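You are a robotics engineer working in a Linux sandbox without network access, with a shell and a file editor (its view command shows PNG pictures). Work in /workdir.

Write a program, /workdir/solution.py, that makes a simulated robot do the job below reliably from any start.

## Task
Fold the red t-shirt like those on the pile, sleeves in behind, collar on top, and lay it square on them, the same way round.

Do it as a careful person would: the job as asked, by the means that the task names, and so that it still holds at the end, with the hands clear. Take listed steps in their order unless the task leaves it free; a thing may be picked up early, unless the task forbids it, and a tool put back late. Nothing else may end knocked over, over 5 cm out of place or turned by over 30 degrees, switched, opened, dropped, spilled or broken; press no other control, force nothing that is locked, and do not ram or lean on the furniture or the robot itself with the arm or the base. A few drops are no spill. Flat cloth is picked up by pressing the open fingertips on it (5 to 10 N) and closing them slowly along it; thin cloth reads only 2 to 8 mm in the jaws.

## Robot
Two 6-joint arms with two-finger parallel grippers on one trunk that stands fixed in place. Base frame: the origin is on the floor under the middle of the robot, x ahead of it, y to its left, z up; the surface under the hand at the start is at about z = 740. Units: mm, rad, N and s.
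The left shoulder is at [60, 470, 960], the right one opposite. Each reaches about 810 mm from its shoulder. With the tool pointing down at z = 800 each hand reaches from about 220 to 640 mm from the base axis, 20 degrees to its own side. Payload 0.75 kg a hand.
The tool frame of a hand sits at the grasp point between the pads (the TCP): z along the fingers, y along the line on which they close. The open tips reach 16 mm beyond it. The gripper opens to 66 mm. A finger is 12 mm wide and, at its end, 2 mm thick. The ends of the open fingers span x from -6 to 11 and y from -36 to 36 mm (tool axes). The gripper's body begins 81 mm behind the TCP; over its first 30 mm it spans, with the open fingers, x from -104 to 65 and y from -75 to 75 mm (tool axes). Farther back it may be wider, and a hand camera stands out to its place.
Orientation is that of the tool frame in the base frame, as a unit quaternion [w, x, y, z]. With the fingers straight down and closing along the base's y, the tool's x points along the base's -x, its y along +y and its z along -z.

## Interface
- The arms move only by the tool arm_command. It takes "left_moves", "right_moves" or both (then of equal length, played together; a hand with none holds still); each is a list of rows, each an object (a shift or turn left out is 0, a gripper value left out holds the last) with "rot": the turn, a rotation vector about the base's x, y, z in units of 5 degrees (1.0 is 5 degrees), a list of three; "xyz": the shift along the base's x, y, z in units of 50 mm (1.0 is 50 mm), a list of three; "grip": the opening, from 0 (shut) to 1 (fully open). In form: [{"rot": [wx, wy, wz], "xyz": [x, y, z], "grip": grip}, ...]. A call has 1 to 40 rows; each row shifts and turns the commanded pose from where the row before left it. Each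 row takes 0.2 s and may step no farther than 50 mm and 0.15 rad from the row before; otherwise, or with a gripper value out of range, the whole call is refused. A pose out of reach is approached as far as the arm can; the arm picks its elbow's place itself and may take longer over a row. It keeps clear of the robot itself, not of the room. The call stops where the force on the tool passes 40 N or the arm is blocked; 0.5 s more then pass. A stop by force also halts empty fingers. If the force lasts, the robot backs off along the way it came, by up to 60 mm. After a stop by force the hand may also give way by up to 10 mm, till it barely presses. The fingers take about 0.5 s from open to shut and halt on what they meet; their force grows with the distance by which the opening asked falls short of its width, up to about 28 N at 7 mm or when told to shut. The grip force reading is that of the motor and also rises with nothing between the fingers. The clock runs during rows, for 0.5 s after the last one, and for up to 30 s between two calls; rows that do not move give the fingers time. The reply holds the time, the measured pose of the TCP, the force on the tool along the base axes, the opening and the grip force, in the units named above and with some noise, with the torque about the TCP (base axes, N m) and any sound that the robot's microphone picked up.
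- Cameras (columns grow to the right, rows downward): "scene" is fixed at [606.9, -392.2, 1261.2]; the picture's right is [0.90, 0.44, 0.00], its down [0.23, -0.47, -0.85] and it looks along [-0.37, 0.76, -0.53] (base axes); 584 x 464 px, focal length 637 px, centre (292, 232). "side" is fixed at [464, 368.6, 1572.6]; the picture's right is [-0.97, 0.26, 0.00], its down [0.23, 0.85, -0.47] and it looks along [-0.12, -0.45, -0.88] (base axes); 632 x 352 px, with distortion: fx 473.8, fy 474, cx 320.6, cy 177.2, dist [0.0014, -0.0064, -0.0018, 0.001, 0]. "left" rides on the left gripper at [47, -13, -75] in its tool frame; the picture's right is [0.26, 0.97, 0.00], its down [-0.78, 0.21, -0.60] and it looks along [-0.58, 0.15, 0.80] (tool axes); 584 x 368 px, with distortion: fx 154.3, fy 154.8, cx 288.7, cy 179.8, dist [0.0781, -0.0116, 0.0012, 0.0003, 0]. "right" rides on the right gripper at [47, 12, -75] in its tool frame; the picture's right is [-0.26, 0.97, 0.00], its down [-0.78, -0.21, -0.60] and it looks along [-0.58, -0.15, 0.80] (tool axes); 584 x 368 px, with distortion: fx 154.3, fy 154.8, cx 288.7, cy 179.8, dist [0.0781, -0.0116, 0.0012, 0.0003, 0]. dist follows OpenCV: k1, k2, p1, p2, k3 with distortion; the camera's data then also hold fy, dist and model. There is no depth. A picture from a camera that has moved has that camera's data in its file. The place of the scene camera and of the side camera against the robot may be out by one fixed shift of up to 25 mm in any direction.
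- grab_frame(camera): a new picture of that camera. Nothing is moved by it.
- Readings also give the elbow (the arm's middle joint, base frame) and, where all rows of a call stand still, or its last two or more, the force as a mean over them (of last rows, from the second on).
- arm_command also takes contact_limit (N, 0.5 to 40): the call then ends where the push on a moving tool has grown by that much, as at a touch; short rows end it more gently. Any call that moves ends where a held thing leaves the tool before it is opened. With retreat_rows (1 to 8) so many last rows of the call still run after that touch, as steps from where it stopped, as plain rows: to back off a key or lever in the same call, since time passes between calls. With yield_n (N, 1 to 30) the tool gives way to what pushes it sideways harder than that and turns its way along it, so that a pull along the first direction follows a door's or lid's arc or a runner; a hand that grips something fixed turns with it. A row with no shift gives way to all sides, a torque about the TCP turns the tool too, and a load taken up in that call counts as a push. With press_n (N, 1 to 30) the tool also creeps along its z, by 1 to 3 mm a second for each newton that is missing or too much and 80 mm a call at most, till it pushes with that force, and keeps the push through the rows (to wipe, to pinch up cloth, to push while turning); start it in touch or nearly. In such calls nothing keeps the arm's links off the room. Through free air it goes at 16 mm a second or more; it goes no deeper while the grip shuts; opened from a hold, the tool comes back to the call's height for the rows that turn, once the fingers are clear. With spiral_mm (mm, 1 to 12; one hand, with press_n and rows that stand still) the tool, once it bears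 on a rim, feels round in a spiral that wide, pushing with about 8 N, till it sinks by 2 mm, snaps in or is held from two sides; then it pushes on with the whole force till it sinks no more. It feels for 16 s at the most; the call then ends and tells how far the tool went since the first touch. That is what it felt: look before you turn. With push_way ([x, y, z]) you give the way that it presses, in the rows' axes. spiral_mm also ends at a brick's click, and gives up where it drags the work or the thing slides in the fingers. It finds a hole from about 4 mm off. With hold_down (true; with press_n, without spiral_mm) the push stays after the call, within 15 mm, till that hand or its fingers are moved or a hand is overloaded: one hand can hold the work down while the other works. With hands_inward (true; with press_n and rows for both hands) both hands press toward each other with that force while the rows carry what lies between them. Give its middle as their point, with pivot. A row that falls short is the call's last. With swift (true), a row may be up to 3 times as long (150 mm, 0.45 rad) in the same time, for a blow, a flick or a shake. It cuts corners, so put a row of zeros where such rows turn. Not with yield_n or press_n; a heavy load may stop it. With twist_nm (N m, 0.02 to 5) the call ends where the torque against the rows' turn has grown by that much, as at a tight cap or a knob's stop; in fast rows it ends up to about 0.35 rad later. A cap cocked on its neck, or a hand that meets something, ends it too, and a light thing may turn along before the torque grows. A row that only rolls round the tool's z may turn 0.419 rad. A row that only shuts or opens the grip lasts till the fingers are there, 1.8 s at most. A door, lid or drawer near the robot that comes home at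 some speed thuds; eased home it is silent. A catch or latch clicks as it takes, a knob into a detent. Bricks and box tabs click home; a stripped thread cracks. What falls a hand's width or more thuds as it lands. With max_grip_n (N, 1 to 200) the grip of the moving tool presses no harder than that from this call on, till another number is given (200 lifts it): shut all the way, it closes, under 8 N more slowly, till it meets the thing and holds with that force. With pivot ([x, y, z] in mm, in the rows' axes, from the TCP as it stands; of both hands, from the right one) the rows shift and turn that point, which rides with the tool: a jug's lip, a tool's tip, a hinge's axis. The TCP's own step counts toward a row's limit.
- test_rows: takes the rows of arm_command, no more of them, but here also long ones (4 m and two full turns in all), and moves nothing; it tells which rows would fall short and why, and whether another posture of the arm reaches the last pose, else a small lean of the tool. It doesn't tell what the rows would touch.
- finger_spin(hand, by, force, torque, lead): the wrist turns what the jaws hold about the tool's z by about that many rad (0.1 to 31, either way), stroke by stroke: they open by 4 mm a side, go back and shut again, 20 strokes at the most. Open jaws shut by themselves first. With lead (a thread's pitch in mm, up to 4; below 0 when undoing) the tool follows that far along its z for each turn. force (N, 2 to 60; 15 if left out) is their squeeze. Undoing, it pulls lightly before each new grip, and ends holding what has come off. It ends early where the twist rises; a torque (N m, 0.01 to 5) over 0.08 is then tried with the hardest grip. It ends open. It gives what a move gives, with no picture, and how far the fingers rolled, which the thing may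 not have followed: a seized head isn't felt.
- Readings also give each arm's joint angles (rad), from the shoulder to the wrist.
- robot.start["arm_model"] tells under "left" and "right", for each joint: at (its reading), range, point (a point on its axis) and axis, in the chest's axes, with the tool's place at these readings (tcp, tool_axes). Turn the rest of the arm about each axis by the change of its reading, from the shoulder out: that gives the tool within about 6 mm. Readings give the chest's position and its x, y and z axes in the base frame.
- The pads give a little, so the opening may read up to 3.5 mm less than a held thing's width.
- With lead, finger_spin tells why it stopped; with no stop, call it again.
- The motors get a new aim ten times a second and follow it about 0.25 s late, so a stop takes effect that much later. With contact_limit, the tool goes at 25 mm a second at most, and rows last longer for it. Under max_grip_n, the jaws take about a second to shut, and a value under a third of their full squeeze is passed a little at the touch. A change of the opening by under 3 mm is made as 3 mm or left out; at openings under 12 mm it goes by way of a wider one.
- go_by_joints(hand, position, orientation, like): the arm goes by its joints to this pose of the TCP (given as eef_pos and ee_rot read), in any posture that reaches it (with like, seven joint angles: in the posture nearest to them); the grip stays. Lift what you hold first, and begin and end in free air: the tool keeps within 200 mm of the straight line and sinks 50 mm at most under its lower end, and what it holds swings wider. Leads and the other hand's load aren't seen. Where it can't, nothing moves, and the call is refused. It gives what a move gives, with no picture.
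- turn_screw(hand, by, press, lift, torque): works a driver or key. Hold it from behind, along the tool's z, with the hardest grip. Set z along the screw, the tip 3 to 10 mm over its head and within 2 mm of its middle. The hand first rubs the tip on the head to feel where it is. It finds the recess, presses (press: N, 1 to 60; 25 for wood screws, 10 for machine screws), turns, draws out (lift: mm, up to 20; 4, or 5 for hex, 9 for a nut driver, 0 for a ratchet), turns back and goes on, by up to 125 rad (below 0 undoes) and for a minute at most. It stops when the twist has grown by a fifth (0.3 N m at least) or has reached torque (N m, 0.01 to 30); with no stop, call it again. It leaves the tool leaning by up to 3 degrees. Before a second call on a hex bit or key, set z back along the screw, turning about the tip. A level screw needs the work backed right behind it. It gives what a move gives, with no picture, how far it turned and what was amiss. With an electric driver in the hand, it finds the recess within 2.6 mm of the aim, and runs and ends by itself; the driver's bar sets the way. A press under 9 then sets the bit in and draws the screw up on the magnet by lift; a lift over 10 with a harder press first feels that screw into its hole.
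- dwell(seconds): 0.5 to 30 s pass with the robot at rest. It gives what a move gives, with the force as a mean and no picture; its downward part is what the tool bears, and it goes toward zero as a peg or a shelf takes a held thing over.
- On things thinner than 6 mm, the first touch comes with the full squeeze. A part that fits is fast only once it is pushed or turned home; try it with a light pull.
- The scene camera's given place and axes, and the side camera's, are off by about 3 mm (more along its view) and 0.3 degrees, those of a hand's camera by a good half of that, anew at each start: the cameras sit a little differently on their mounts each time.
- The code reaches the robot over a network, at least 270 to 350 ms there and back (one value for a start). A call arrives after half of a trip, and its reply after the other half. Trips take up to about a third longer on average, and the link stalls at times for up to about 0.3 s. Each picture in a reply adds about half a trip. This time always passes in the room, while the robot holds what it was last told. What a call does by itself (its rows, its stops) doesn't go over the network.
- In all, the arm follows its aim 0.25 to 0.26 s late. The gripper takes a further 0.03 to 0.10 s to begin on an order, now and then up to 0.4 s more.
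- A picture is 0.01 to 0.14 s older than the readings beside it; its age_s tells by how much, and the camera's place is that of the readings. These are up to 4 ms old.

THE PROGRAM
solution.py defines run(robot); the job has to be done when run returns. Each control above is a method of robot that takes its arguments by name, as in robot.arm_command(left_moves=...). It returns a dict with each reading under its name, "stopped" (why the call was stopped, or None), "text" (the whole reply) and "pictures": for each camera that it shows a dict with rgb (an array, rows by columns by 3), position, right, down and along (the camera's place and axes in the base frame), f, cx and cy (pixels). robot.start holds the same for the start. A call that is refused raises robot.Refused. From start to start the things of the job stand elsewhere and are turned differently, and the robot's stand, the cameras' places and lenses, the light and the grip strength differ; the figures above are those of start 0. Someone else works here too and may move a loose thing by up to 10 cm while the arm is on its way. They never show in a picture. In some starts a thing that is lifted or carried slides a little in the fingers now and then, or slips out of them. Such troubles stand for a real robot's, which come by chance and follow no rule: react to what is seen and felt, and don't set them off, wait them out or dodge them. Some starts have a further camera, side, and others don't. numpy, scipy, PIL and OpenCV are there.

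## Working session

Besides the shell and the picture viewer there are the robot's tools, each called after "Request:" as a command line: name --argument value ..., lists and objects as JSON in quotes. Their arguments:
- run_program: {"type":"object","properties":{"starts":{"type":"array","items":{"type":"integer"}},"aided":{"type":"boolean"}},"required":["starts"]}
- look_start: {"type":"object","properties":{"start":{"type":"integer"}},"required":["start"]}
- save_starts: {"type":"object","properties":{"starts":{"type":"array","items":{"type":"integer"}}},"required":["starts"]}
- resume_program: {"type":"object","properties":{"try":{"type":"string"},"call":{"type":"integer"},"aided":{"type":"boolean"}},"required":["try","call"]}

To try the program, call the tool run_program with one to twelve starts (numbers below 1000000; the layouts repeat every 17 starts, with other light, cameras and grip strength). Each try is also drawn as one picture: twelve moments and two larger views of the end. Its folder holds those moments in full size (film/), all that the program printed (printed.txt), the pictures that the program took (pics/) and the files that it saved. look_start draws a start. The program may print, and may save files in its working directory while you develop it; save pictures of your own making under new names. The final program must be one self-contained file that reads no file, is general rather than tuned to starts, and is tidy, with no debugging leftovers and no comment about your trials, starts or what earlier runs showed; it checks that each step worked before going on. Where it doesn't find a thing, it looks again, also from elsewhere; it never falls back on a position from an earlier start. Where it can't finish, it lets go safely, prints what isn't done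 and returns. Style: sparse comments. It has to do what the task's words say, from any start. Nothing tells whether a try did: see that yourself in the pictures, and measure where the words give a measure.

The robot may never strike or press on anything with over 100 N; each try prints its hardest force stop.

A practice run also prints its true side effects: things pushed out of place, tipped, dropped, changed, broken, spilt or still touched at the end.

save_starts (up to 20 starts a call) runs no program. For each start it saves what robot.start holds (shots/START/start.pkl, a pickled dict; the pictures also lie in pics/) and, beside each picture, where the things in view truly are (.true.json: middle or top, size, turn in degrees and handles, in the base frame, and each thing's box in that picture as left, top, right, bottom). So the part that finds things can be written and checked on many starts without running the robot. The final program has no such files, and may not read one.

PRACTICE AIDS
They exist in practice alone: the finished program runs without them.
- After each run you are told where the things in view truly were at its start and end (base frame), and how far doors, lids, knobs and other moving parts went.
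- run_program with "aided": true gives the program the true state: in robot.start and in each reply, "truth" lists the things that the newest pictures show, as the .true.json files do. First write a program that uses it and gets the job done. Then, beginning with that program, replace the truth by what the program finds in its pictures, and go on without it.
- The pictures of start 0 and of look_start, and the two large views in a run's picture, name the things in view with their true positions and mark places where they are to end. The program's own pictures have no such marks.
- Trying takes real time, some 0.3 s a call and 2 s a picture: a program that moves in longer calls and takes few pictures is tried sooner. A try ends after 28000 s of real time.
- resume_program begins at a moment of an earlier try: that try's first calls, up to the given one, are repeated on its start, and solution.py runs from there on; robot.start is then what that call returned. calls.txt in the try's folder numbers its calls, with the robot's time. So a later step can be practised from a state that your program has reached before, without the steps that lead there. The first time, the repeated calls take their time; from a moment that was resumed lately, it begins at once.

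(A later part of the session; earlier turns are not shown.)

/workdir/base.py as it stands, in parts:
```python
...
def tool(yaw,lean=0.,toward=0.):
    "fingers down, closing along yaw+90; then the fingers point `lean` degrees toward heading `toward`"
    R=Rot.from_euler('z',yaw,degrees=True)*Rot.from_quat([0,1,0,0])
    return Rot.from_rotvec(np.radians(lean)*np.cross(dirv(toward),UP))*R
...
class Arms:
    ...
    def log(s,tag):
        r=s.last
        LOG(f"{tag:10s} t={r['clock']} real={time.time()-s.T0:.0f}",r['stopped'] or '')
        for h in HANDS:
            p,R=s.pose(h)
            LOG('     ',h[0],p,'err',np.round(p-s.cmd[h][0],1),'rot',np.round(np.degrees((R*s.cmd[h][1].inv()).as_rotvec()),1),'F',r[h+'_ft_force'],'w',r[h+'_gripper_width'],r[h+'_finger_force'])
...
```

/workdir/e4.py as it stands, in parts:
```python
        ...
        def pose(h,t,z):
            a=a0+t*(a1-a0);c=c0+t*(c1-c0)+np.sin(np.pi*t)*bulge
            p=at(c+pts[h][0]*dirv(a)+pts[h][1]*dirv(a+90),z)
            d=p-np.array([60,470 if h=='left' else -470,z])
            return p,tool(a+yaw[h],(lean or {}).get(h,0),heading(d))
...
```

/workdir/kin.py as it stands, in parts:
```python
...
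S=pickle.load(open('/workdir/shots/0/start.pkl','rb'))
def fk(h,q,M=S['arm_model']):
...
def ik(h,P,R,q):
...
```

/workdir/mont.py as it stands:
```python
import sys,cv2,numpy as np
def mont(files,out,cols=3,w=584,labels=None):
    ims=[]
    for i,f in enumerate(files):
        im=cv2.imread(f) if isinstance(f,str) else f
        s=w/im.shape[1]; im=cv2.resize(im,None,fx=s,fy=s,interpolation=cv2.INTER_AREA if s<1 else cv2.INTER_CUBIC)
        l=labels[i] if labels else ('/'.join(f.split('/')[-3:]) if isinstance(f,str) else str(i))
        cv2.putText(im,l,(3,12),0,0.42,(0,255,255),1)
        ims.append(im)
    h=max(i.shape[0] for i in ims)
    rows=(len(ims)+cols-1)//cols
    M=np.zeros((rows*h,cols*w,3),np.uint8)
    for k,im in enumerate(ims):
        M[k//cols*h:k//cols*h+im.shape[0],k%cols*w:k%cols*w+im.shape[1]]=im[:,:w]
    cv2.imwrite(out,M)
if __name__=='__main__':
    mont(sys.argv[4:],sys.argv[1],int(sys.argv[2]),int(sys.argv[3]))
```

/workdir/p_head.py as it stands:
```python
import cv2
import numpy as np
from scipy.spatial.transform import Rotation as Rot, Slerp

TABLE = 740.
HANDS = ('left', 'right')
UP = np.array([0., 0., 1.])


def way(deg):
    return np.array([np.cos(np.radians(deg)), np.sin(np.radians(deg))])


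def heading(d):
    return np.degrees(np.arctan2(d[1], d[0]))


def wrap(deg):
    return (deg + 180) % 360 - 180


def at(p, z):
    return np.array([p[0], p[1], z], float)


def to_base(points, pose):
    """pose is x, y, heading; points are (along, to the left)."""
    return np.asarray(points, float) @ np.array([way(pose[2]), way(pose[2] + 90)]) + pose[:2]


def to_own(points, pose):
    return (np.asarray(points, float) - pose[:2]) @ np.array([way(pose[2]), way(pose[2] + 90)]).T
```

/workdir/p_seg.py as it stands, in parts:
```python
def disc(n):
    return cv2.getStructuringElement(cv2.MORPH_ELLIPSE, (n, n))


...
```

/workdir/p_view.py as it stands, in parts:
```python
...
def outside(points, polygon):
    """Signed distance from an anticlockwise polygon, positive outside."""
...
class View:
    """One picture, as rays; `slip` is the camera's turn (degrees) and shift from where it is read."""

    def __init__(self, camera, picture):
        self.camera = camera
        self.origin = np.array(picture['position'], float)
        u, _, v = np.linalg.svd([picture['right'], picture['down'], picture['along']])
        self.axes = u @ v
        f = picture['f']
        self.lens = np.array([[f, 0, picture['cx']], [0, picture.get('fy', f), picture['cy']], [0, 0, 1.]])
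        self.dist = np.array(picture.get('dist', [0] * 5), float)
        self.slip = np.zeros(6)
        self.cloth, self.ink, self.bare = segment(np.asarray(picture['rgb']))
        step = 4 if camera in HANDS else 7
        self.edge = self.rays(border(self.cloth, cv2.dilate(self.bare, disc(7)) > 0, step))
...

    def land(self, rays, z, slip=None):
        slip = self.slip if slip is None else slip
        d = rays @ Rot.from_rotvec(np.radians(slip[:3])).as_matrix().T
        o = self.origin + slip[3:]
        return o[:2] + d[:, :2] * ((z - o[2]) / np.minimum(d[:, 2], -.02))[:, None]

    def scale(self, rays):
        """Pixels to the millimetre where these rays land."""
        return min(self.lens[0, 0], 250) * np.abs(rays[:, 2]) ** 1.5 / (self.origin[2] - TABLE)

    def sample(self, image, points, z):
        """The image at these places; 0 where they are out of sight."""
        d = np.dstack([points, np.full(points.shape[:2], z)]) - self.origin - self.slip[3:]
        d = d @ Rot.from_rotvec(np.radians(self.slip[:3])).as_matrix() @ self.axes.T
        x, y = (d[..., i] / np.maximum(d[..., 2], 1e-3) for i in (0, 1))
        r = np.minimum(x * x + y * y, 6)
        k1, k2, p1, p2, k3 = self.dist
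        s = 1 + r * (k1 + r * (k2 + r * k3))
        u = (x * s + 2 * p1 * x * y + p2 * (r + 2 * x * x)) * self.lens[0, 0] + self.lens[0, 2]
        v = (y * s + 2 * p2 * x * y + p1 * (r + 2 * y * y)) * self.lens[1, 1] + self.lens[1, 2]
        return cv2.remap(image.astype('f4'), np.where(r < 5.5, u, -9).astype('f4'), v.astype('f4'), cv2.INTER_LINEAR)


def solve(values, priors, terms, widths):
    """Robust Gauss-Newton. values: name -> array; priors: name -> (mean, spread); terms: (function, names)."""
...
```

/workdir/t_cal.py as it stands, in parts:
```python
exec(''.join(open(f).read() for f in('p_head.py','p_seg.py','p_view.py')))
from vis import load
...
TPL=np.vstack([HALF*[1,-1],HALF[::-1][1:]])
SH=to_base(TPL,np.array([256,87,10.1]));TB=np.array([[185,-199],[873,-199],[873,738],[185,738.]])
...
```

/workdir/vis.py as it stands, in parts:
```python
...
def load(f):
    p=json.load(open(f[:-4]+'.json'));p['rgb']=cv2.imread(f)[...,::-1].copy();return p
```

```bash
cd /workdir; cat > t_foot.py <<'E'
exec(open('t_cal.py').read().split("if __name__")[0])
import kin,base
from mont import mont
FM={'left':[(292,143),(245,163),(195,158),(170,198),(165,235),(85,368),(500,368),(437,250),(437,200),(410,178),(345,178),(330,163)],
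    'right':[(286,143),(250,165),(235,180),(170,180),(148,205),(148,250),(80,368),(495,368),(410,230),(405,190),(380,158),(335,165)]}
def foot(h,pose):
    R=base.tool(*pose[3:]);s=-1 if h=='left' else 1;p=np.array(pose[:3],float)
    pic=dict(load('shots/0/pics/000_left.json'[:-5]+'.png'));pic.update(position=p+R.apply([47,12.5*s,-75]),right=R.apply([-.26*s,.97,0]),down=R.apply([-.78,-.21*s,-.6]),along=R.apply([-.58,-.15*s,.8]))
    v=View(h,pic);m=np.ones((368,584),'u1');cv2.fillPoly(m,[np.array(FM[h])],0);m[:6]=0
    X,Y=np.meshgrid(np.arange(900,150,-4.),np.arange(760,-260,-4.),indexing='ij')
    q,e=kin.ik(h,p,R,kin.S[h+'_joint angles']);J=kin.fk(h,q)[2]
    print(h,pose,'ikerr %.1f reach %.0f'%(e,np.linalg.norm(J[5][1]-J[1][1])),np.round(q,1))
    return v.sample(m,np.dstack([X,Y]),740)>.5
ims=[]
for l,r in eval(sys.argv[1]):
    a=foot('left',l);b=foot('right',r);im=np.dstack([a*150+50,(a&b)*100+50,b*150+50]).astype('u1')
    for poly in(TB,SH,to_base(TPL,np.array([445,-165,90.])),np.array([[260,420],[660,420],[660,720],[260,720.]])):
        cv2.polylines(im,[np.c_[(760-poly[:,1])/4,(900-poly[:,0])/4].astype('i4')],True,(0,255,0))
    ims.append(im)
mont(ims,'v/a.png',3,510)
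E
python3 t_foot.py "[((420,400,1120,-90,20,-90),(400,-250,1120,90,20,90)),((420,400,1180,-90,25,-90),(400,-250,1180,90,25,90)),((400,280,1150,0,0,0),(380,-150,1150,0,0,0)),((380,280,1200,0,10,0),(350,-150,1200,20,15,20)),((420,330,1120,-40,10,-40),(380,-200,1120,40,10,40)),((430,520,1150,0,0,0),(350,-120,1200,45,25,45))]"
```

```text
left (420, 400, 1120, -90, 20, -90) ikerr 0.0 reach 501 [ 0.   0.   0.   1.4  0.4  1.7 -1.5]
right (400, -250, 1120, 90, 20, 90) ikerr 0.0 reach 509 [ 0.4  0.1  0.   1.3  0.3  1.6 -1.1]
left (420, 400, 1180, -90, 25, -90) ikerr 0.0 reach 539 [-0.   0.1  0.   1.1  0.5  1.9 -1.4]
right (400, -250, 1180, 90, 25, 90) ikerr 0.0 reach 543 [ 0.4  0.1  0.   1.1  0.4  1.8 -1.1]
left (400, 280, 1150, 0, 0, 0) ikerr 0.0 reach 551 [0.5 0.2 0.  1.1 0.  1.9 0.5]
right (380, -150, 1150, 0, 0, 0) ikerr 0.0 reach 597 [0.8 0.5 0.  0.5 0.  2.1 0.8]
left (380, 280, 1200, 0, 10, 0) ikerr 0.0 reach 555 [ 0.6  0.1  0.   1.  -0.1  1.9  0.5]
right (350, -150, 1200, 20, 15, 20) ikerr 0.0 reach 581 [ 0.9  0.2  0.   0.8 -0.1  1.9  0.5]
left (420, 330, 1120, -40, 10, -40) ikerr 0.0 reach 502 [ 0.3 -0.   0.   1.4  0.1  1.6 -0.4]
right (380, -200, 1120, 40, 10, 40) ikerr 0.0 reach 524 [ 0.7  0.1  0.   1.2 -0.   1.6  0. ]
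left (430, 520, 1150, 0, 0, 0) ikerr 0.0 reach 540 [-0.1  0.1  0.   1.1 -0.   1.9 -0.1]
right (350, -120, 1200, 45, 25, 45) ikerr 0.0 reach 561 [ 0.9  0.1  0.   1.  -0.   1.6  0.1]
```

View /workdir/v/a.png

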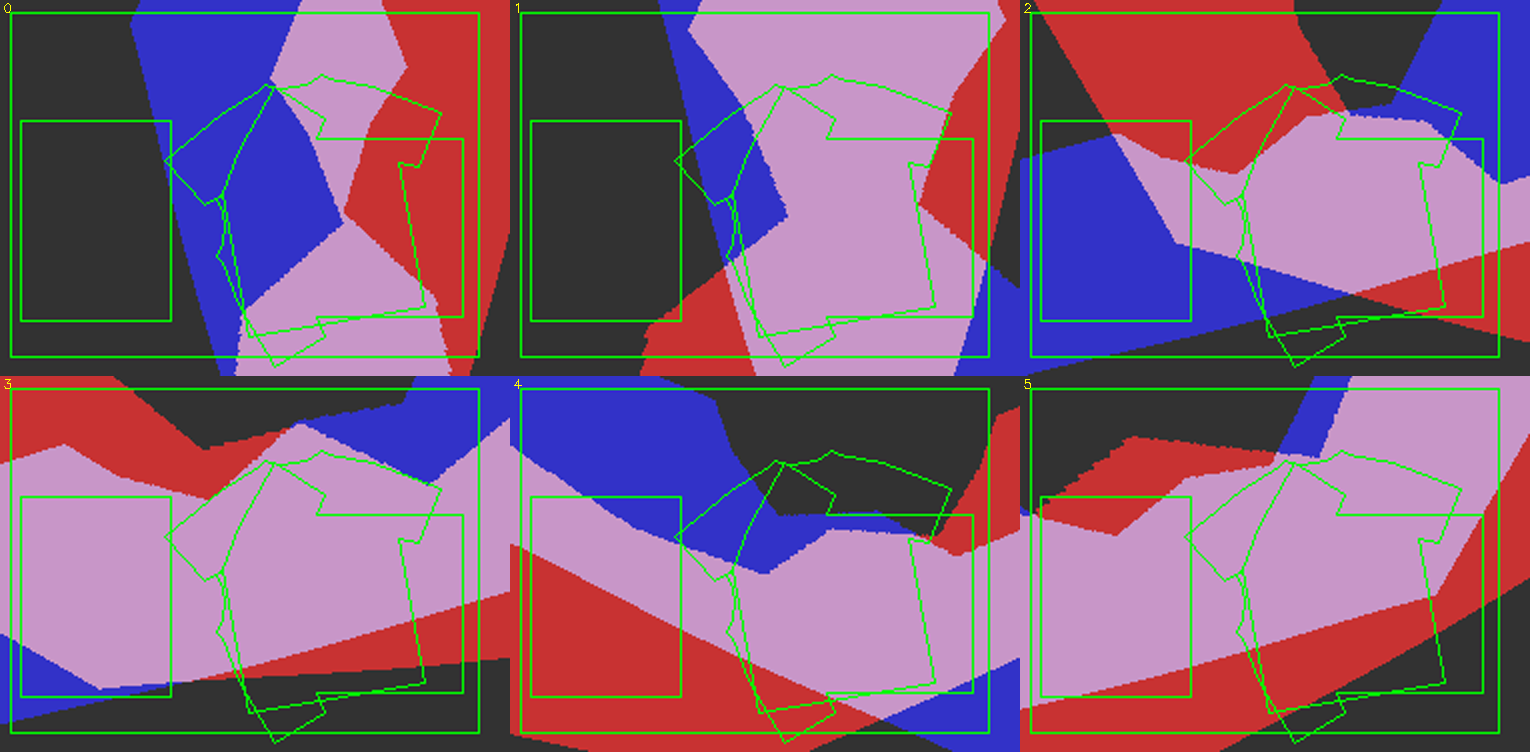

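```bash
cd /workdir; python3 - <<'E'
import glob,re
for f in sorted(glob.glob('runs/00[67]*/log.txt')):
    L=open(f).read().split('\n');out=f[5:16].ljust(12);k=0
    for i,l in enumerate(L):
        if l.startswith('close'):
            j=i+3
            while not re.match(r'(peel|lift)',L[j]): j+=1
            g=lambda s:re.search(r' w (\S+) (\S+)',s).groups()
            hs=(1,2) if k<3 else (1,)
            out+=' | '+' '.join(f"{g(L[i+h])[0]}/{g(L[j+h])[0]}({float(g(L[j+h])[1]):.0f})" for h in hs);k+=1
    print(out)
E
grep -A2 -E '^(press|close|lay|peel)' runs/007_start7/log.txt | cut -c1-130 | head -60; tail -2 runs/007_start7/log.txt; grep -E '^\w+ +t=' runs/007_start7/log.txt | awk '{printf "%s %s %s; ",$1,$2,$3}'
```

```text
006_start10  | 4.6/4.6(27) 3.9/3.9(19) | 3.8/3.6(30) 3.9/3.9(30) | 7.8/4.6(31) 7.6/3.8(29) | 7.0/6.9(20)
006_start11  | 3.4/3.4(31) 2.5/2.2(20) | 3.8/3.6(29) 3.6/3.6(19) | 8.8/3.4(19) 4.9/4.3(22) | 9.4/9.4(29)
006_start15  | 3.4/3.4(26) 3.4/3.4(19) | 3.4/3.4(21) 3.1/3.1(30) | 8.5/7.8(4) 8.8/4.8(26) | 9.9/9.5(28)
006_start16  | 3.8/3.8(22) 3.5/3.4(20) | 4.2/4.2(25) 3.5/3.5(28) | 3.6/3.6(28) 5.0/4.8(20) | 7.0/6.6(31)
006_start6/  | 4.2/4.2(23) 3.1/3.1(29) | 3.1/3.1(27) 3.1/3.1(33) | 6.6/5.9(5) 8.8/8.0(6) | 8.4/8.4(33)
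006_start7/  | 3.5/3.5(33) 3.1/3.1(33) | 3.5/3.5(31) 3.5/3.5(30) | 7.0/6.6(7) 8.2/5.1(32) | 10.1/9.8(31)
007_start0/  | 3.3/3.0(28) 3.3/3.3(28) | 3.0/3.0(24) 3.3/3.3(25) | 6.6/6.3(20) 2.3/2.3(17) | 6.6/5.9(9)
007_start1/  | 3.2/3.2(32) 7.6/3.4(28) | 4.0/4.0(24) 7.6/3.2(31) | 4.6/4.2(26) 8.8/5.2(32) | 3.6/3.6(33)
007_start10  | 3.4/3.4(27) 3.4/3.4(24) | 3.8/3.8(22) 7.3/3.3(29) | 8.1/7.2(4) 4.0/3.8(30) | 3.9/3.9(30)
007_start11  | 3.4/3.4(31) 2.5/2.3(9) | 3.8/3.6(27) 8.5/3.4(20) | 3.4/3.4(31) 7.9/4.0(27) | 4.9/4.9(31)
007_start12  | 3.3/3.3(29) 3.6/3.6(28) | 3.9/3.9(20) 3.3/3.3(21) | 5.7/5.4(19) 8.7/8.1(4) | 4.2/3.9(29)
007_start13  | 3.4/3.4(28) 3.8/3.8(28) | 3.7/3.7(24) 3.4/3.4(18) | 6.7/6.2(20) 3.4/2.9(28) | 6.6/5.1(28)
007_start14  | 3.6/3.6(25) 7.6/7.6(4) | 3.2/3.2(24) 3.2/3.2(20) | 7.2/6.5(16) 3.6/3.2(29) | 6.1/6.1(11)
007_start15  | 3.4/3.4(30) 0.0/0.0(24) | 7.5/3.1(26) 3.1/3.1(22) | 0.0/0.0(23) 6.5/5.8(22) | 0.0/0.0(24)
007_start16  | 3.4/3.4(31) 3.9/3.9(20) | 3.2/3.1(27) 8.5/3.2(20) | 3.1/2.9(23) 8.5/5.0(27) | 7.6/7.4(21)
007_start5/  | 4.0/4.0(26) 3.4/3.3(22) | 3.4/3.4(21) 8.2/3.3(26) | 5.4/5.0(20) 6.9/5.2(33) | 4.8/4.6(34)
007_start6/  | 3.5/3.5(24) 6.3/3.8(33) | 3.8/3.8(24) 3.1/3.1(25) | 6.6/6.3(24) 3.1/3.1(33) | 8.4/8.0(19)
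007_start7/  | 3.5/3.5(25) 3.5/3.1(25) | 3.9/3.9(28) 7.0/3.1(32) | 6.6/5.9(22) 4.7/4.3(33) | 8.6/8.2(31)
press      t=4.3 real=27 
      l [598.9 253.9 758.7] err [-0.   0.   8.7] rot [-0.3 -1.1 -0.1] F [-6.4, 2.9, 11.0] w 53.0 0.4
      r [320.9  19.8 759.7] err [ 0.5 -1.6  9.7] rot [ 0.7 -0.3 -0.2] F [1.4, 1.9, 5.9] w 53.0 0.3
--
press      t=15.0 real=154 
      l [341.4 284.3 759.1] err [ 1.2 -2.8  9.1] rot [ 0.7 -0.4 -0.2] F [-1.4, 1.1, 14.4] w 46.4 0.4
      r [ 336.8 -144.4  759.9] err [ 1.1 -1.5  9.9] rot [ 0.6  1.4 -0. ] F [1.8, 0.7, 1.7] w 46.0 0.6
close      t=18.9 real=222 
      l [340.1 285.2 759.1] err [-0.1 -1.9 10.1] rot [ 1.  -0.  -0.3] F [-1.6, -0.1, 8.7] w 3.5 25.3
      r [ 337.7 -142.8  758.7] err [2.  0.1 9.7] rot [ 1.  1. -0.] F [-0.3, -0.6, 8.8] w 3.5 24.8
peel       t=21.6 real=260 
      l [486.8 288.7 940.6] err [-3.5 -0.8  2.6] rot [ 1.5  0.5 -0. ] F [-6.1, 2.9, -2.0] w 3.5 25.3
      r [ 480.5 -147.4  938.3] err [-5.2  1.1  0.3] rot [ 0.3  2.  -0.2] F [-8.2, -5.7, -2.6] w 3.1 25.0
lay        t=24.4 real=296 
      l [315.9 291.5 775.3] err [-4.4  0.2 -0.7] rot [2.  1.2 0. ] F [3.7, -4.1, -2.7] w 3.5 25.5
      r [ 313.9 -152.1  770.8] err [-1.8 -5.4 -5.2] rot [-0.6  2.3 -0. ] F [3.9, 6.5, -3.6] w 3.1 24.3
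--
press      t=32.5 real=342 
      l [491.1 299.1 759.6] err [-0.4 -1.1  9.6] rot [ 1.   0.  -0.4] F [0.3, -0.4, 3.4] w 46.4 0.3
      r [ 499.9 -129.   759.2] err [-1.6  0.7  9.2] rot [ 0.4  1.5 -0.4] F [-3.3, -2.0, 6.5] w 46.0 0.0
close      t=40.4 real=449 
      l [491.3 299.2 759.2] err [-0.2 -1.  10.2] rot [ 1.   0.  -0.4] F [-1.3, 0.2, 9.5] w 3.9 28.4
      r [ 502.9 -129.   758.5] err [1.4 0.7 9.5] rot [0.7 0.9 0.1] F [-1.4, -0.5, 8.9] w 7.0 4.3
peel       t=43.0 real=485 
      l [357.8 301.  935.5] err [ 1.3 -0.  -2.5] rot [ 1.7  1.1 -0.2] F [5.7, -3.8, -1.3] w 3.9 28.3
      r [ 367.7 -135.4  926.9] err [  1.1   1.5 -11.1] rot [-0.9  2.7  0. ] F [5.2, 5.9, -1.7] w 3.1 31.8
lay        t=45.7 real=514 
      l [486.2 302.4 780.6] err [-5.2 -1.8  4.6] rot [ 1.   0.3 -0.2] F [-5.4, 0.9, 1.6] w 3.9 28.1
      r [ 495.7 -133.7  775.2] err [-5.9  0.  -0.8] rot [0.1 2.  0.1] F [-8.2, -6.0, 0.3] w 3.1 32.0
--
press      t=55.8 real=565 
      l [354.3 141.7 761.3] err [ 1.1  1.  11.3] rot [ 0.9 -0.2 -0.1] F [0.4, 0.6, 6.3] w 32.8 0.4
      r [478.9 -60.8 760.4] err [ 1.   0.7 10.4] rot [ 1.  -0.4  0. ] F [-0.3, -0.3, 10.9] w 33.5 1.0
--
press      t=67.9 real=677 
      l [436.6 132.5 760.9] err [ 0.1 -0.7 10.9] rot [ 1.1 -0.4 -0. ] F [0.3, 0.8, 6.7] w 46.0 0.4
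      r [440.2  25.  760. ] err [ 0.5  1.8 10. ] rot [-0.8 -1.1 -0.4] F [1.9, 1.9, 7.6] w 46.0 0.1
close      t=70.6 real=733 
      l [437.4 131.4 760.3] err [ 0.9 -1.8 11.3] rot [ 0.7 -0.4  0.1] F [-1.3, 0.3, 10.6] w 6.6 24.2
      r [440.   25.5 760. ] err [ 0.3  2.3 11. ] rot [-0.3 -1.  -0.6] F [1.2, 2.2, 7.2] w 4.7 33.0
--
lay        t=77.8 real=871 
      l [421.5  98.  930.8] err [  1.5   1.  -14.2] rot [2.7 1.4 0.6] F [4.3, -5.0, -1.1] w 5.9 22.2
      r [419.2 -17.3 932.2] err [ -0.8  -0.3 -12.8] rot [-2.8  0.3 -0.7] F [4.2, 7.2, -1.0] w 4.3 33.1
--
lay        t=81.4 real=933 
      l [296.6  97.8 799.7] err [1.6 0.8 7.7] rot [ 1.1 -0.3  0.4] F [1.4, -0.6, 2.4] w 5.9 22.1
      r [295.4 -17.7 803. ] err [ 0.4 -0.7 11. ] rot [-1.3 -1.1 -0.9] F [0.0, 1.4, 1.6] w 4.3 32.5
--
press      t=95.5 real=987 
      l [402.6  16.9 765.5] err [ 2.9 -0.1 15.5] rot [-0.6 -0.9  0. ] F [-0.9, 0.7, 9.3] w 65.5 0.1
      r [ 331.5 -250.3 1000.4] err [ 1.5 -0.3  0.4] rot [-0.1  2.   0.1] F [-0.1, 0.2, -1.8] w 0.0 24.4
--
press      t=105.0 real=1083 
      l [448.9 392.9 763.5] err [ 0.9 -0.5 13.5] rot [-0.2 -1.1 -0.2] F [-1.3, 1.4, 10.9] w 55.8 0.1
      r [ 331.7 -250.4 1002.2] err [ 1.7 -0.4  2.2] rot [0.1 1.6 0.1] F [1.8, 0.7, -1.0] w 0.0 23.8
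close      t=107.9 real=1157 
      l [447.4 392.1 763.8] err [-0.6 -1.3 14.8] rot [-0.4 -0.7  0.1] F [2.7, -1.6, 8.7] w 8.6 31.9
      r [ 331.7 -250.3 1002.5] err [ 1.7 -0.3  2.5] rot [0.1 1.6 0.1] F [0.2, 1.6, -1.0] w 0.0 24.8
      r [ 331.8 -250.1 1004.5] err [ 1.8 -0.1  4.5] rot [0.4 1.5 0. ] F [0.2, 1.3, -0.5] w 0.0 24.4
   truth {'centre': [436.0, 601.0, 790.0], 'corners': [[324.0, 698.0, 781.0], [337.0, 491.0, 795.0], [552.0, 492.0, 801.0], [531.0, 711.0, 749.0]], 'top_z': 818.0, 'own_corners': [[535.0, 702.0, 754.0], [547.0, 548.0, 786.0], [494.0, 596.0, 794.0], [486.0, 587.0, 786.0]], 'lies_open': 0.29, 'neck': [550.0, 591.0, 783.0]}
move t=2.5 real=3; press t=4.3 real=27; slide t=8.2 real=108; up t=10.1 real=140; move t=13.4 real=145; press t=15.0 real=154; close t=18.9 real=222; peel t=21.6 real=260; lay t=24.4 real=296; open t=26.3 real=317; up t=27.9 real=332; move t=30.9 real=337; press t=32.5 real=342; close t=40.4 real=449; peel t=43.0 real=485; lay t=45.7 real=514; open t=48.0 real=535; up t=49.8 real=551; move t=54.2 real=558; press t=55.8 real=565; slide t=59.5 real=636; up t=61.3 real=660; move t=66.3 real=668; press t=67.9 real=677; close t=70.6 real=733; lift t=74.4 real=807; lay t=77.8 real=871; lay t=81.4 real=933; open t=82.8 real=955; up t=84.5 real=961; look t=89.1 real=967; move t=93.8 real=976; press t=95.5 real=987; slide t=98.8 real=1038; up t=100.6 real=1068; move t=103.4 real=1073; press t=105.0 real=1083; close t=107.9 real=1157; lift t=111.1 real=1240; drag t=114.4 real=1316; drag t=117.7 real=1381; open t=121.0 real=1440; up t=122.6 real=1445; look t=124.7 real=1448; away t=128.2 real=1453; 
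```

```bash
cd /workdir; python3 - <<'E'
s=open('p_view.py').read()
s=s.replace('''    """One picture, as rays; `slip` is the camera's turn (degrees) and shift from where it is read."""

    def __init__(self, camera, picture):
        self.camera = camera
        self.origin = np.array(picture['position'], float)
''','''    """One picture as rays. `slip` corrects its pose: a turn about `pivot` (degrees, camera axes) and a shift."""

    def __init__(self, camera, picture, pivot=None):
        self.camera = camera
        self.origin = np.array(picture['position'], float)
        self.pivot = self.origin if pivot is None else pivot
''')
s=s.replace('''    def land(self, rays, z, slip=None):
        slip = self.slip if slip is None else slip
        d = rays @ Rot.from_rotvec(np.radians(slip[:3])).as_matrix().T
        o = self.origin + slip[3:]
''','''    def corrected(self, slip):
        turn = Rot.from_rotvec(np.radians(slip[:3]) @ self.axes).as_matrix()
        return turn, self.pivot + turn @ (self.origin - self.pivot) + slip[3:]

    def land(self, rays, z, slip=None):
        turn, o = self.corrected(self.slip if slip is None else slip)
        d = rays @ turn.T
''')
s=s.replace('''        d = np.dstack([points, np.full(points.shape[:2], z)]) - self.origin - self.slip[3:]
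        d = d @ Rot.from_rotvec(np.radians(self.slip[:3])).as_matrix() @ self.axes.T
''','''        turn, o = self.corrected(self.slip)
        d = (np.dstack([points, np.full(points.shape[:2], z)]) - o) @ turn @ self.axes.T
''')
s=s.replace('''    def sample(self''','''    def miss(self, rays, polygon, heights, slip=None):
        """By how many pixels the rays pass outside the polygon, drawn up between these heights."""
        return np.min([outside(self.land(rays, z, slip), polygon) for z in heights], 0) * self.scale(rays)

    def sample(self''')
open('p_view.py','w').write(s)
E
cat > p_shape.py <<'E'
# Half of the flat shirt's outline: along from the hem, and across from the centre line.
HALF = np.array([(0, 179), (290, 179), (275, 218), (376, 280), (449, 153), (480, 70), (492, 58), (480, 32),
                 (476, 0)], float)
MIDDLE = 240.
FLAT = (TABLE + 3,)


def shirt_outline(shape, folds):
    """shape: pose of the middle, where the near end lies, and three half widths of each folded side."""
    sides = []
    for widths, folded in ((shape[4:7], folds > 0), (shape[7:10], folds > 1)):
        side = HALF
        if folded:
            shoulder = np.interp(widths[2], HALF[5:2:-1, 1], HALF[5:2:-1, 0])
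            side = np.vstack([np.c_[np.linspace(shape[3], shoulder, 3), widths], HALF[5:]])
        sides.append(side - (MIDDLE, 0))
    return to_base(np.vstack([sides[1] * (1, -1), sides[0][-2::-1]]), shape)


def pile_outline(shape):
    """shape: pose, length, width."""
    a, b, c = shape[3] / 2, shape[4] / 2, 10
    half = np.array([(-a, c - b), (c - a, -b), (a - c, -b), (a, c - b)])
    return to_base(np.vstack([half, -half]), shape)


def table_outline(t):
    """t: near, far, right and left edge, and the turn."""
    return to_base([(t[0], t[2]), (t[1], t[2]), (t[1], t[3]), (t[0], t[3])], np.array([0, 0, t[4]]))


class Chart:
    """The views merged from above: cloth counts 1, bare table -1, what is unseen 0."""
    CELL = 5.

    def __init__(self, views, table, z):
        self.corner = table_outline(table).min(0) - 40
        x, y = (np.arange(a, b + 40, self.CELL) for a, b in zip(self.corner, table_outline(table).max(0)))
        self.points = np.dstack(np.meshgrid(x, y, indexing='ij'))
        cloth = sum(v.sample(v.cloth, self.points, z) for v in views)
        bare = sum(v.sample(v.bare, self.points, z) for v in views)
        self.value = ((cloth - bare) / np.maximum(cloth + bare, 1)).astype('f4')
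        self.ink = sum(v.sample(v.ink, self.points, z) for v in views) / np.maximum(cloth, 1)

    def fill(self, polygon, size, corner):
        mask = np.zeros(size, 'u1')
        cv2.fillPoly(mask, [np.round((polygon - corner)[:, ::-1] / self.CELL * 8).astype('i4')], 1, shift=3)
        return mask

    def mask(self, polygon):
        return self.fill(polygon, self.value.shape, self.corner)

    def clear(self, polygon):
        self.value[cv2.dilate(self.mask(polygon), disc(7)) > 0] *= 0

    def search(self, outline, shape, turns, radius):
        """The shape, shifted and turned to where it matches best."""
        best, found = -np.inf, shape
        far = np.linalg.norm(self.points - shape[:2], axis=2) > radius
        for turn in turns:
            polygon = outline(np.r_[0, 0, shape[2] + turn, shape[3:]])
            n = int(np.abs(polygon).max() / self.CELL) + 7
            inside = self.fill(polygon, (2 * n + 1, 2 * n + 1), -n * self.CELL)
            score = cv2.filter2D(self.value, -1, 2. * inside - cv2.dilate(inside, disc(11)),
                                 borderType=cv2.BORDER_CONSTANT)
            score[far] = -np.inf
            k = np.unravel_index(score.argmax(), score.shape)
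            if score[k] > best:
                best, found = score[k], np.r_[self.points[k], shape[2] + turn, shape[3:]]
        return found

    def check(self, polygon):
        """The share of the polygon that was seen, the share of that which is cloth, and cloth around it (cm2)."""
        mask = self.mask(polygon)
        inside = self.value[mask > 0]
        seen = np.abs(inside) > .3
        around = cv2.dilate(mask, disc(31)) > cv2.dilate(mask, disc(7))
        return (seen.mean(), (inside > .3).sum() / max(seen.sum(), 1),
                (self.value[around] > .6).sum() * self.CELL ** 2 / 100)


E
cat > p_eyes.py <<'E'
class Eyes:
    """Corrects each picture's pose by the table's edges, and fits outlines to the cloth."""

    def __init__(self):
        self.mounts = {}
        self.table = None
        self.pile = None

    def adjust(self, views, things, widths, first=False):
        """things: name -> (shape, spread, outline, heights). Returns the fitted shapes."""
        values, priors, terms = {'table': self.table}, {}, []
        if first:
            priors['table'] = self.table, [200, 200, 200, 200, 5]
        for name, (shape, spread, _, _) in things.items():
            values[name], priors[name] = shape, (shape, spread)
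        for i, view in enumerate(views):
            on_hand = view.camera in HANDS
            mount = values[view.camera] = self.mounts.setdefault(view.camera, np.zeros(6))
            if first:
                priors[view.camera] = 0, np.repeat([3.5, 2.5] if on_hand else [.25, 12], 3)
            values[i], priors[i] = view.slip - mount, (0, np.repeat([.7, 2] if on_hand else [.03, .3], 3))
            top = table_outline(self.table)
            rim = view.rim[view.miss(view.rim, top, [TABLE - 20]) > view.miss(view.rim, top, [TABLE])]
            terms.append((lambda m, s, t, v=view, r=rim: v.miss(r, table_outline(t), [TABLE], m + s),
                          [view.camera, i, 'table']))
            for name, (shape, _, outline, heights) in things.items():
                rays = view.edge[np.abs(view.miss(view.edge, outline(shape), heights)) < 45 * view.scale(view.edge)]
                terms.append((lambda m, s, x, v=view, r=rays, o=outline, h=heights: v.miss(r, o(x), h, m + s),
                              [view.camera, i, name]))
        solve(values, priors, terms, widths)
        self.table = values['table']
        for i, view in enumerate(views):
            self.mounts[view.camera] = values[view.camera]
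            view.slip = values[view.camera] + values[i]
        return [values[name] for name in things]

    def calibrate(self, views):
        rim = np.vstack([v.land(v.rim, TABLE) for v in views])
        if len(rim) < 60:
            return False
        self.table = np.r_[np.percentile(rim, [6, 94], axis=0).T.ravel(), 0]
        self.adjust(views, {}, [40, 30, 20, 15, 10], first=True)
        self.adjust(views, {}, [10, 6, 4, 3, 2], first=True)
        return True

    def register(self, views):
        for view in views:
            view.slip = self.mounts.get(view.camera, np.zeros(6))
        self.adjust(views, {}, [8, 4, 2])

    def find_shirt(self, views, guess, folds, turn=30, radius=160, first=False):
        """The fitted shape, and Chart.check of it."""
        heights = FLAT if folds == 0 else (TABLE + 4, TABLE + (9 if folds < 3 else 20))
        outline = lambda shape: shirt_outline(shape, folds)
        chart = Chart(views, self.table, np.mean(heights))
        if self.pile is not None:
            chart.clear(pile_outline(self.pile))
        shape = chart.search(outline, guess, np.arange(-turn, turn + 1, 5), radius)
        spread = [50, 50, 10, 25 if folds == 3 else 3 if folds else .01] + [12] * 6
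        shape, = self.adjust(views, {'shirt': (shape, spread, outline, heights)}, [10, 7, 5, 4, 3, 2, 2], first)
        return shape, chart.check(outline(shape))

    def find_pile(self, views, shirt):
        """The pile's shape, headed to its collar, and Chart.check of it. `shirt` is a polygon to leave out."""
        chart = Chart(views, self.table, PILE_TOP - 15)
        chart.clear(shirt)
        shape = np.r_[0, 0, 0, FOLDED]
        shape = chart.search(pile_outline, shape, np.arange(-90, 90, 6), np.inf)
        # The print runs lengthwise and lies away from the collar.
        chart.ink = Chart(views, self.table, PILE_TOP).ink * chart.mask(pile_outline(shape))
        if chart.ink.sum() < 10:
            return shape, (0, 0, 0)
        offset = to_own(np.average(chart.points.reshape(-1, 2), 0, chart.ink.ravel()), shape)
        shape[2] = wrap(shape[2] + 90 * np.round(heading(-offset) / 90))
        shape, = self.adjust(views, {'pile': (shape, [50, 50, 10, 8, 8], pile_outline, (TABLE + 10, PILE_TOP - 10))},
                             [8, 5, 4, 3, 2, 2])
        return shape, chart.check(pile_outline(shape))


E
sed -i 's/^MIDDLE = 240./MIDDLE = 240.\nFOLDED = (244., 215.)\nPILE_TOP = TABLE + 42/' p_shape.py
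cat > t_per.py <<'E'
exec(''.join(open(f).read() for f in('p_head.py','p_seg.py','p_view.py','p_shape.py','p_eyes.py')))
from vis import load
import glob,sys,time,json,re
np.set_printoptions(suppress=True,precision=1,linewidth=200)
def view(f):
    cam=f.split('_')[-1][:-4];p=load(f);piv=None
    if cam in HANDS:
        s=-1 if cam=='left' else 1
        R=Rot.align_vectors([p['along'],p['right']],[[-.58,-.15*s,.8],[-.26*s,.97,0]])[0];piv=np.array(p['position'])+R.apply([-47,-12.5*s,91])
    return View(cam,p,piv)
def truepile(s):
    t=json.load(open(glob.glob(f'shots/{s%17}/pics/*side.true.json')[0]))['things']
    t=sorted([x for x in t if x['name'].startswith('folded')],key=lambda x:-x['centre'][2])
    return [np.r_[x['centre'][:2],wrap(x['yaw']+90)] for x in t]
if __name__=='__main__':
 for r,ss in((6,(7,11,16,6,10,15)),(7,(12,13,5,1,0,14))):
  for s in ss:
    t0=time.time();d=f'runs/{r:03d}_start{s}/pics/'
    V=[view(f) for c in HANDS for f in sorted(glob.glob(d+f'*_{c}.png'))[1:3]]+[view(d+'000_scene.png')]
    E=Eyes();E.calibrate(V);t1=time.time()
    sh,q=E.find_shirt(V,np.r_[500,200,0,0,[100.]*6],0,180,np.inf,True);t2=time.time()
    pl,q2=E.find_pile(V,shirt_outline(sh,0));tp=truepile(s)
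    print(s,E.table,'shirt',sh[:3]-[492.3,129.1,10.1],np.array(q)*100,'pile',pl[:3]-tp[0],pl[3:],np.array(q2)*100,'low',tp[1]-tp[0] if len(tp)>1 else '','t %.1f %.1f %.1f'%(t1-t0,t2-t1,time.time()-t2))
E
python3 t_per.py
```

```text
7 [ 188.6  878.4 -199.3  745.4   -0.4] shirt [ 5.1 -0.3 -0.4] [ 99.5  99.4 150. ] pile [16.9 -1.8 -2.3] [243.7 204.2] [78.  97.6  0. ] low [ 9.  2. -2.] t 0.2 0.3 0.1
11 [ 185.9  878.9 -203.9  740.7    0. ] shirt [ 3.8 -1.4 -0.1] [ 99.1  99.2 225. ] pile [-0.4 -2.8 -0.7] [227.1 201.6] [92.8 97.3  0. ] low [11. 13. -3.] t 0.2 0.3 0.1
16 [ 187.8  877.8 -203.9  740.2    0.3] shirt [ 3.5 -0.9  0.1] [  99.2   99.5 1725. ] pile [ 8.  -2.8 -2.2] [243.3 203.8] [76.6 95.8  0. ] low [ 9. -1. -2.] t 0.2 0.3 0.1
6 [ 186.4  876.1 -203.3  739.9    0. ] shirt [ 2.3 -2.   0.1] [99.2 98.7  0. ] pile [-3.3 -4.3 -2. ] [224.5 204.3] [96.9 98.   0. ] low [ 9. 12. -3.] t 0.2 0.3 0.1
10 [ 188.6  879.5 -205.1  736.7   -0.1] shirt [ 4.6 -3.7  0.1] [ 99.   98.5 800. ] pile [ 1.2 -6.7  0.4] [227.9 200.9] [94.9 96.3  0. ] low [ 9.  4. -3.] t 0.2 0.3 0.1
15 [ 189.9  878.9 -205.8  733.5    0.4] shirt [ 4.4 -2.2  0.5] [ 99.3  99.4 975. ] pile [ 1.8 -4.4 -3.2] [231.5 203.8] [96.9 94.6 25. ] low [11. 12. -3.] t 0.2 0.3 0.1
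12 [ 189.3  879.8 -202.6  737.3    0.2] shirt [4.6 0.  0.3] [  99.4   98.3 4150. ] pile [-0.1 -3.2 -1.1] [227.3 199. ] [ 96.   94.9 375. ] low [12. 12. -3.] t 0.2 0.3 0.1Traceback (most recent call last):
  File "/workdir/t_per.py", line 23, in <module>
    print(s,E.table,'shirt',sh[:3]-[492.3,129.1,10.1],np.array(q)*100,'pile',pl[:3]-tp[0],pl[3:],np.array(q2)*100,'low',tp[1]-tp[0] if len(tp)>1 else '','t %.1f %.1f %.1f'%(t1-t0,t2-t1,time.time()-t2))
                                                                                    ~~^^^
IndexError: list index out of range
```

```bash
cd /workdir; cat > t_pile.py <<'E'
exec(open('t_per.py').read().split("if __name__")[0])
from mont import mont
ims=[]
for s,f in [(s,f'shots/{s}/pics/000_side.png') for s in(0,3,14)]+[(s,sorted(glob.glob(f'runs/006_start{s}/pics/*_left.png'))[2]) for s in(6,10,11)]:
    v=view(f);tp=truepile(s)
    if v.camera=='left':
        E=Eyes();E.table=np.array([185,873,-199,738,0.]);E.mounts['left']=np.zeros(6);E.adjust([v],{},[30,20,10,5,3,2],True)
    U,W=np.meshgrid(np.arange(160,-160,-.6),np.arange(160,-160,-.6),indexing='ij')
    P=to_base(np.dstack([U,W]),tp[0]);im=v.sample(cv2.imread(f),P,775).astype('u1')
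    for t,c in zip(tp,[(0,255,0),(255,200,0)]):
        q=to_own(to_base([(-122,-107.5),(122,-107.5),(122,107.5),(-122,107.5)],t),tp[0]);cv2.polylines(im,[((160-q[:,::-1])/.6).astype('i4')],True,c)
    ims.append(im)
mont(ims,'v/a.png',3,534)
E
python3 t_pile.py; python3 -c "
import json,glob
for s in range(17):
  T={}
  for f in glob.glob(f'shots/{s}/pics/*.true.json'):
    for t in json.load(open(f))['things']:
      if t['name'].startswith('folded'): T[t['centre'][2]]=(t['centre'][:2],t['yaw'])
  print(s,T)"
```

```text
0 {771.0: ([463.0, 547.0], -72.0), 750.0: ([473.0, 560.0], -74.0)}
1 {771.0: ([402.0, 564.0], -78.0), 750.0: ([413.0, 577.0], -81.0)}
2 {771.0: ([375.0, 581.0], -83.0), 750.0: ([387.0, 590.0], -86.0)}
3 {771.0: ([411.0, 574.0], -89.0), 750.0: ([420.0, 577.0], -92.0)}
4 {771.0: ([417.0, 566.0], -93.0), 750.0: ([426.0, 566.0], -96.0)}
5 {771.0: ([503.0, 555.0], -70.0), 750.0: ([511.0, 567.0], -72.0)}
6 {771.0: ([401.0, 537.0], -71.0), 750.0: ([410.0, 549.0], -74.0)}
7 {771.0: ([450.0, 574.0], -92.0), 750.0: ([459.0, 576.0], -94.0)}
8 {771.0: ([398.0, 556.0], -89.0)}
9 {771.0: ([388.0, 559.0], -89.0), 750.0: ([397.0, 563.0], -91.0)}
10 {771.0: ([410.0, 538.0], -89.0), 750.0: ([419.0, 542.0], -92.0)}
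11 {771.0: ([417.0, 552.0], -80.0), 750.0: ([428.0, 565.0], -83.0)}
12 {771.0: ([533.0, 557.0], -81.0), 750.0: ([545.0, 569.0], -84.0)}
13 {}
14 {771.0: ([491.0, 593.0], -88.0), 750.0: ([500.0, 598.0], -91.0)}
15 {771.0: ([448.0, 546.0], -80.0), 750.0: ([459.0, 558.0], -83.0)}
16 {771.0: ([500.0, 564.0], -94.0), 750.0: ([509.0, 563.0], -96.0)}
```

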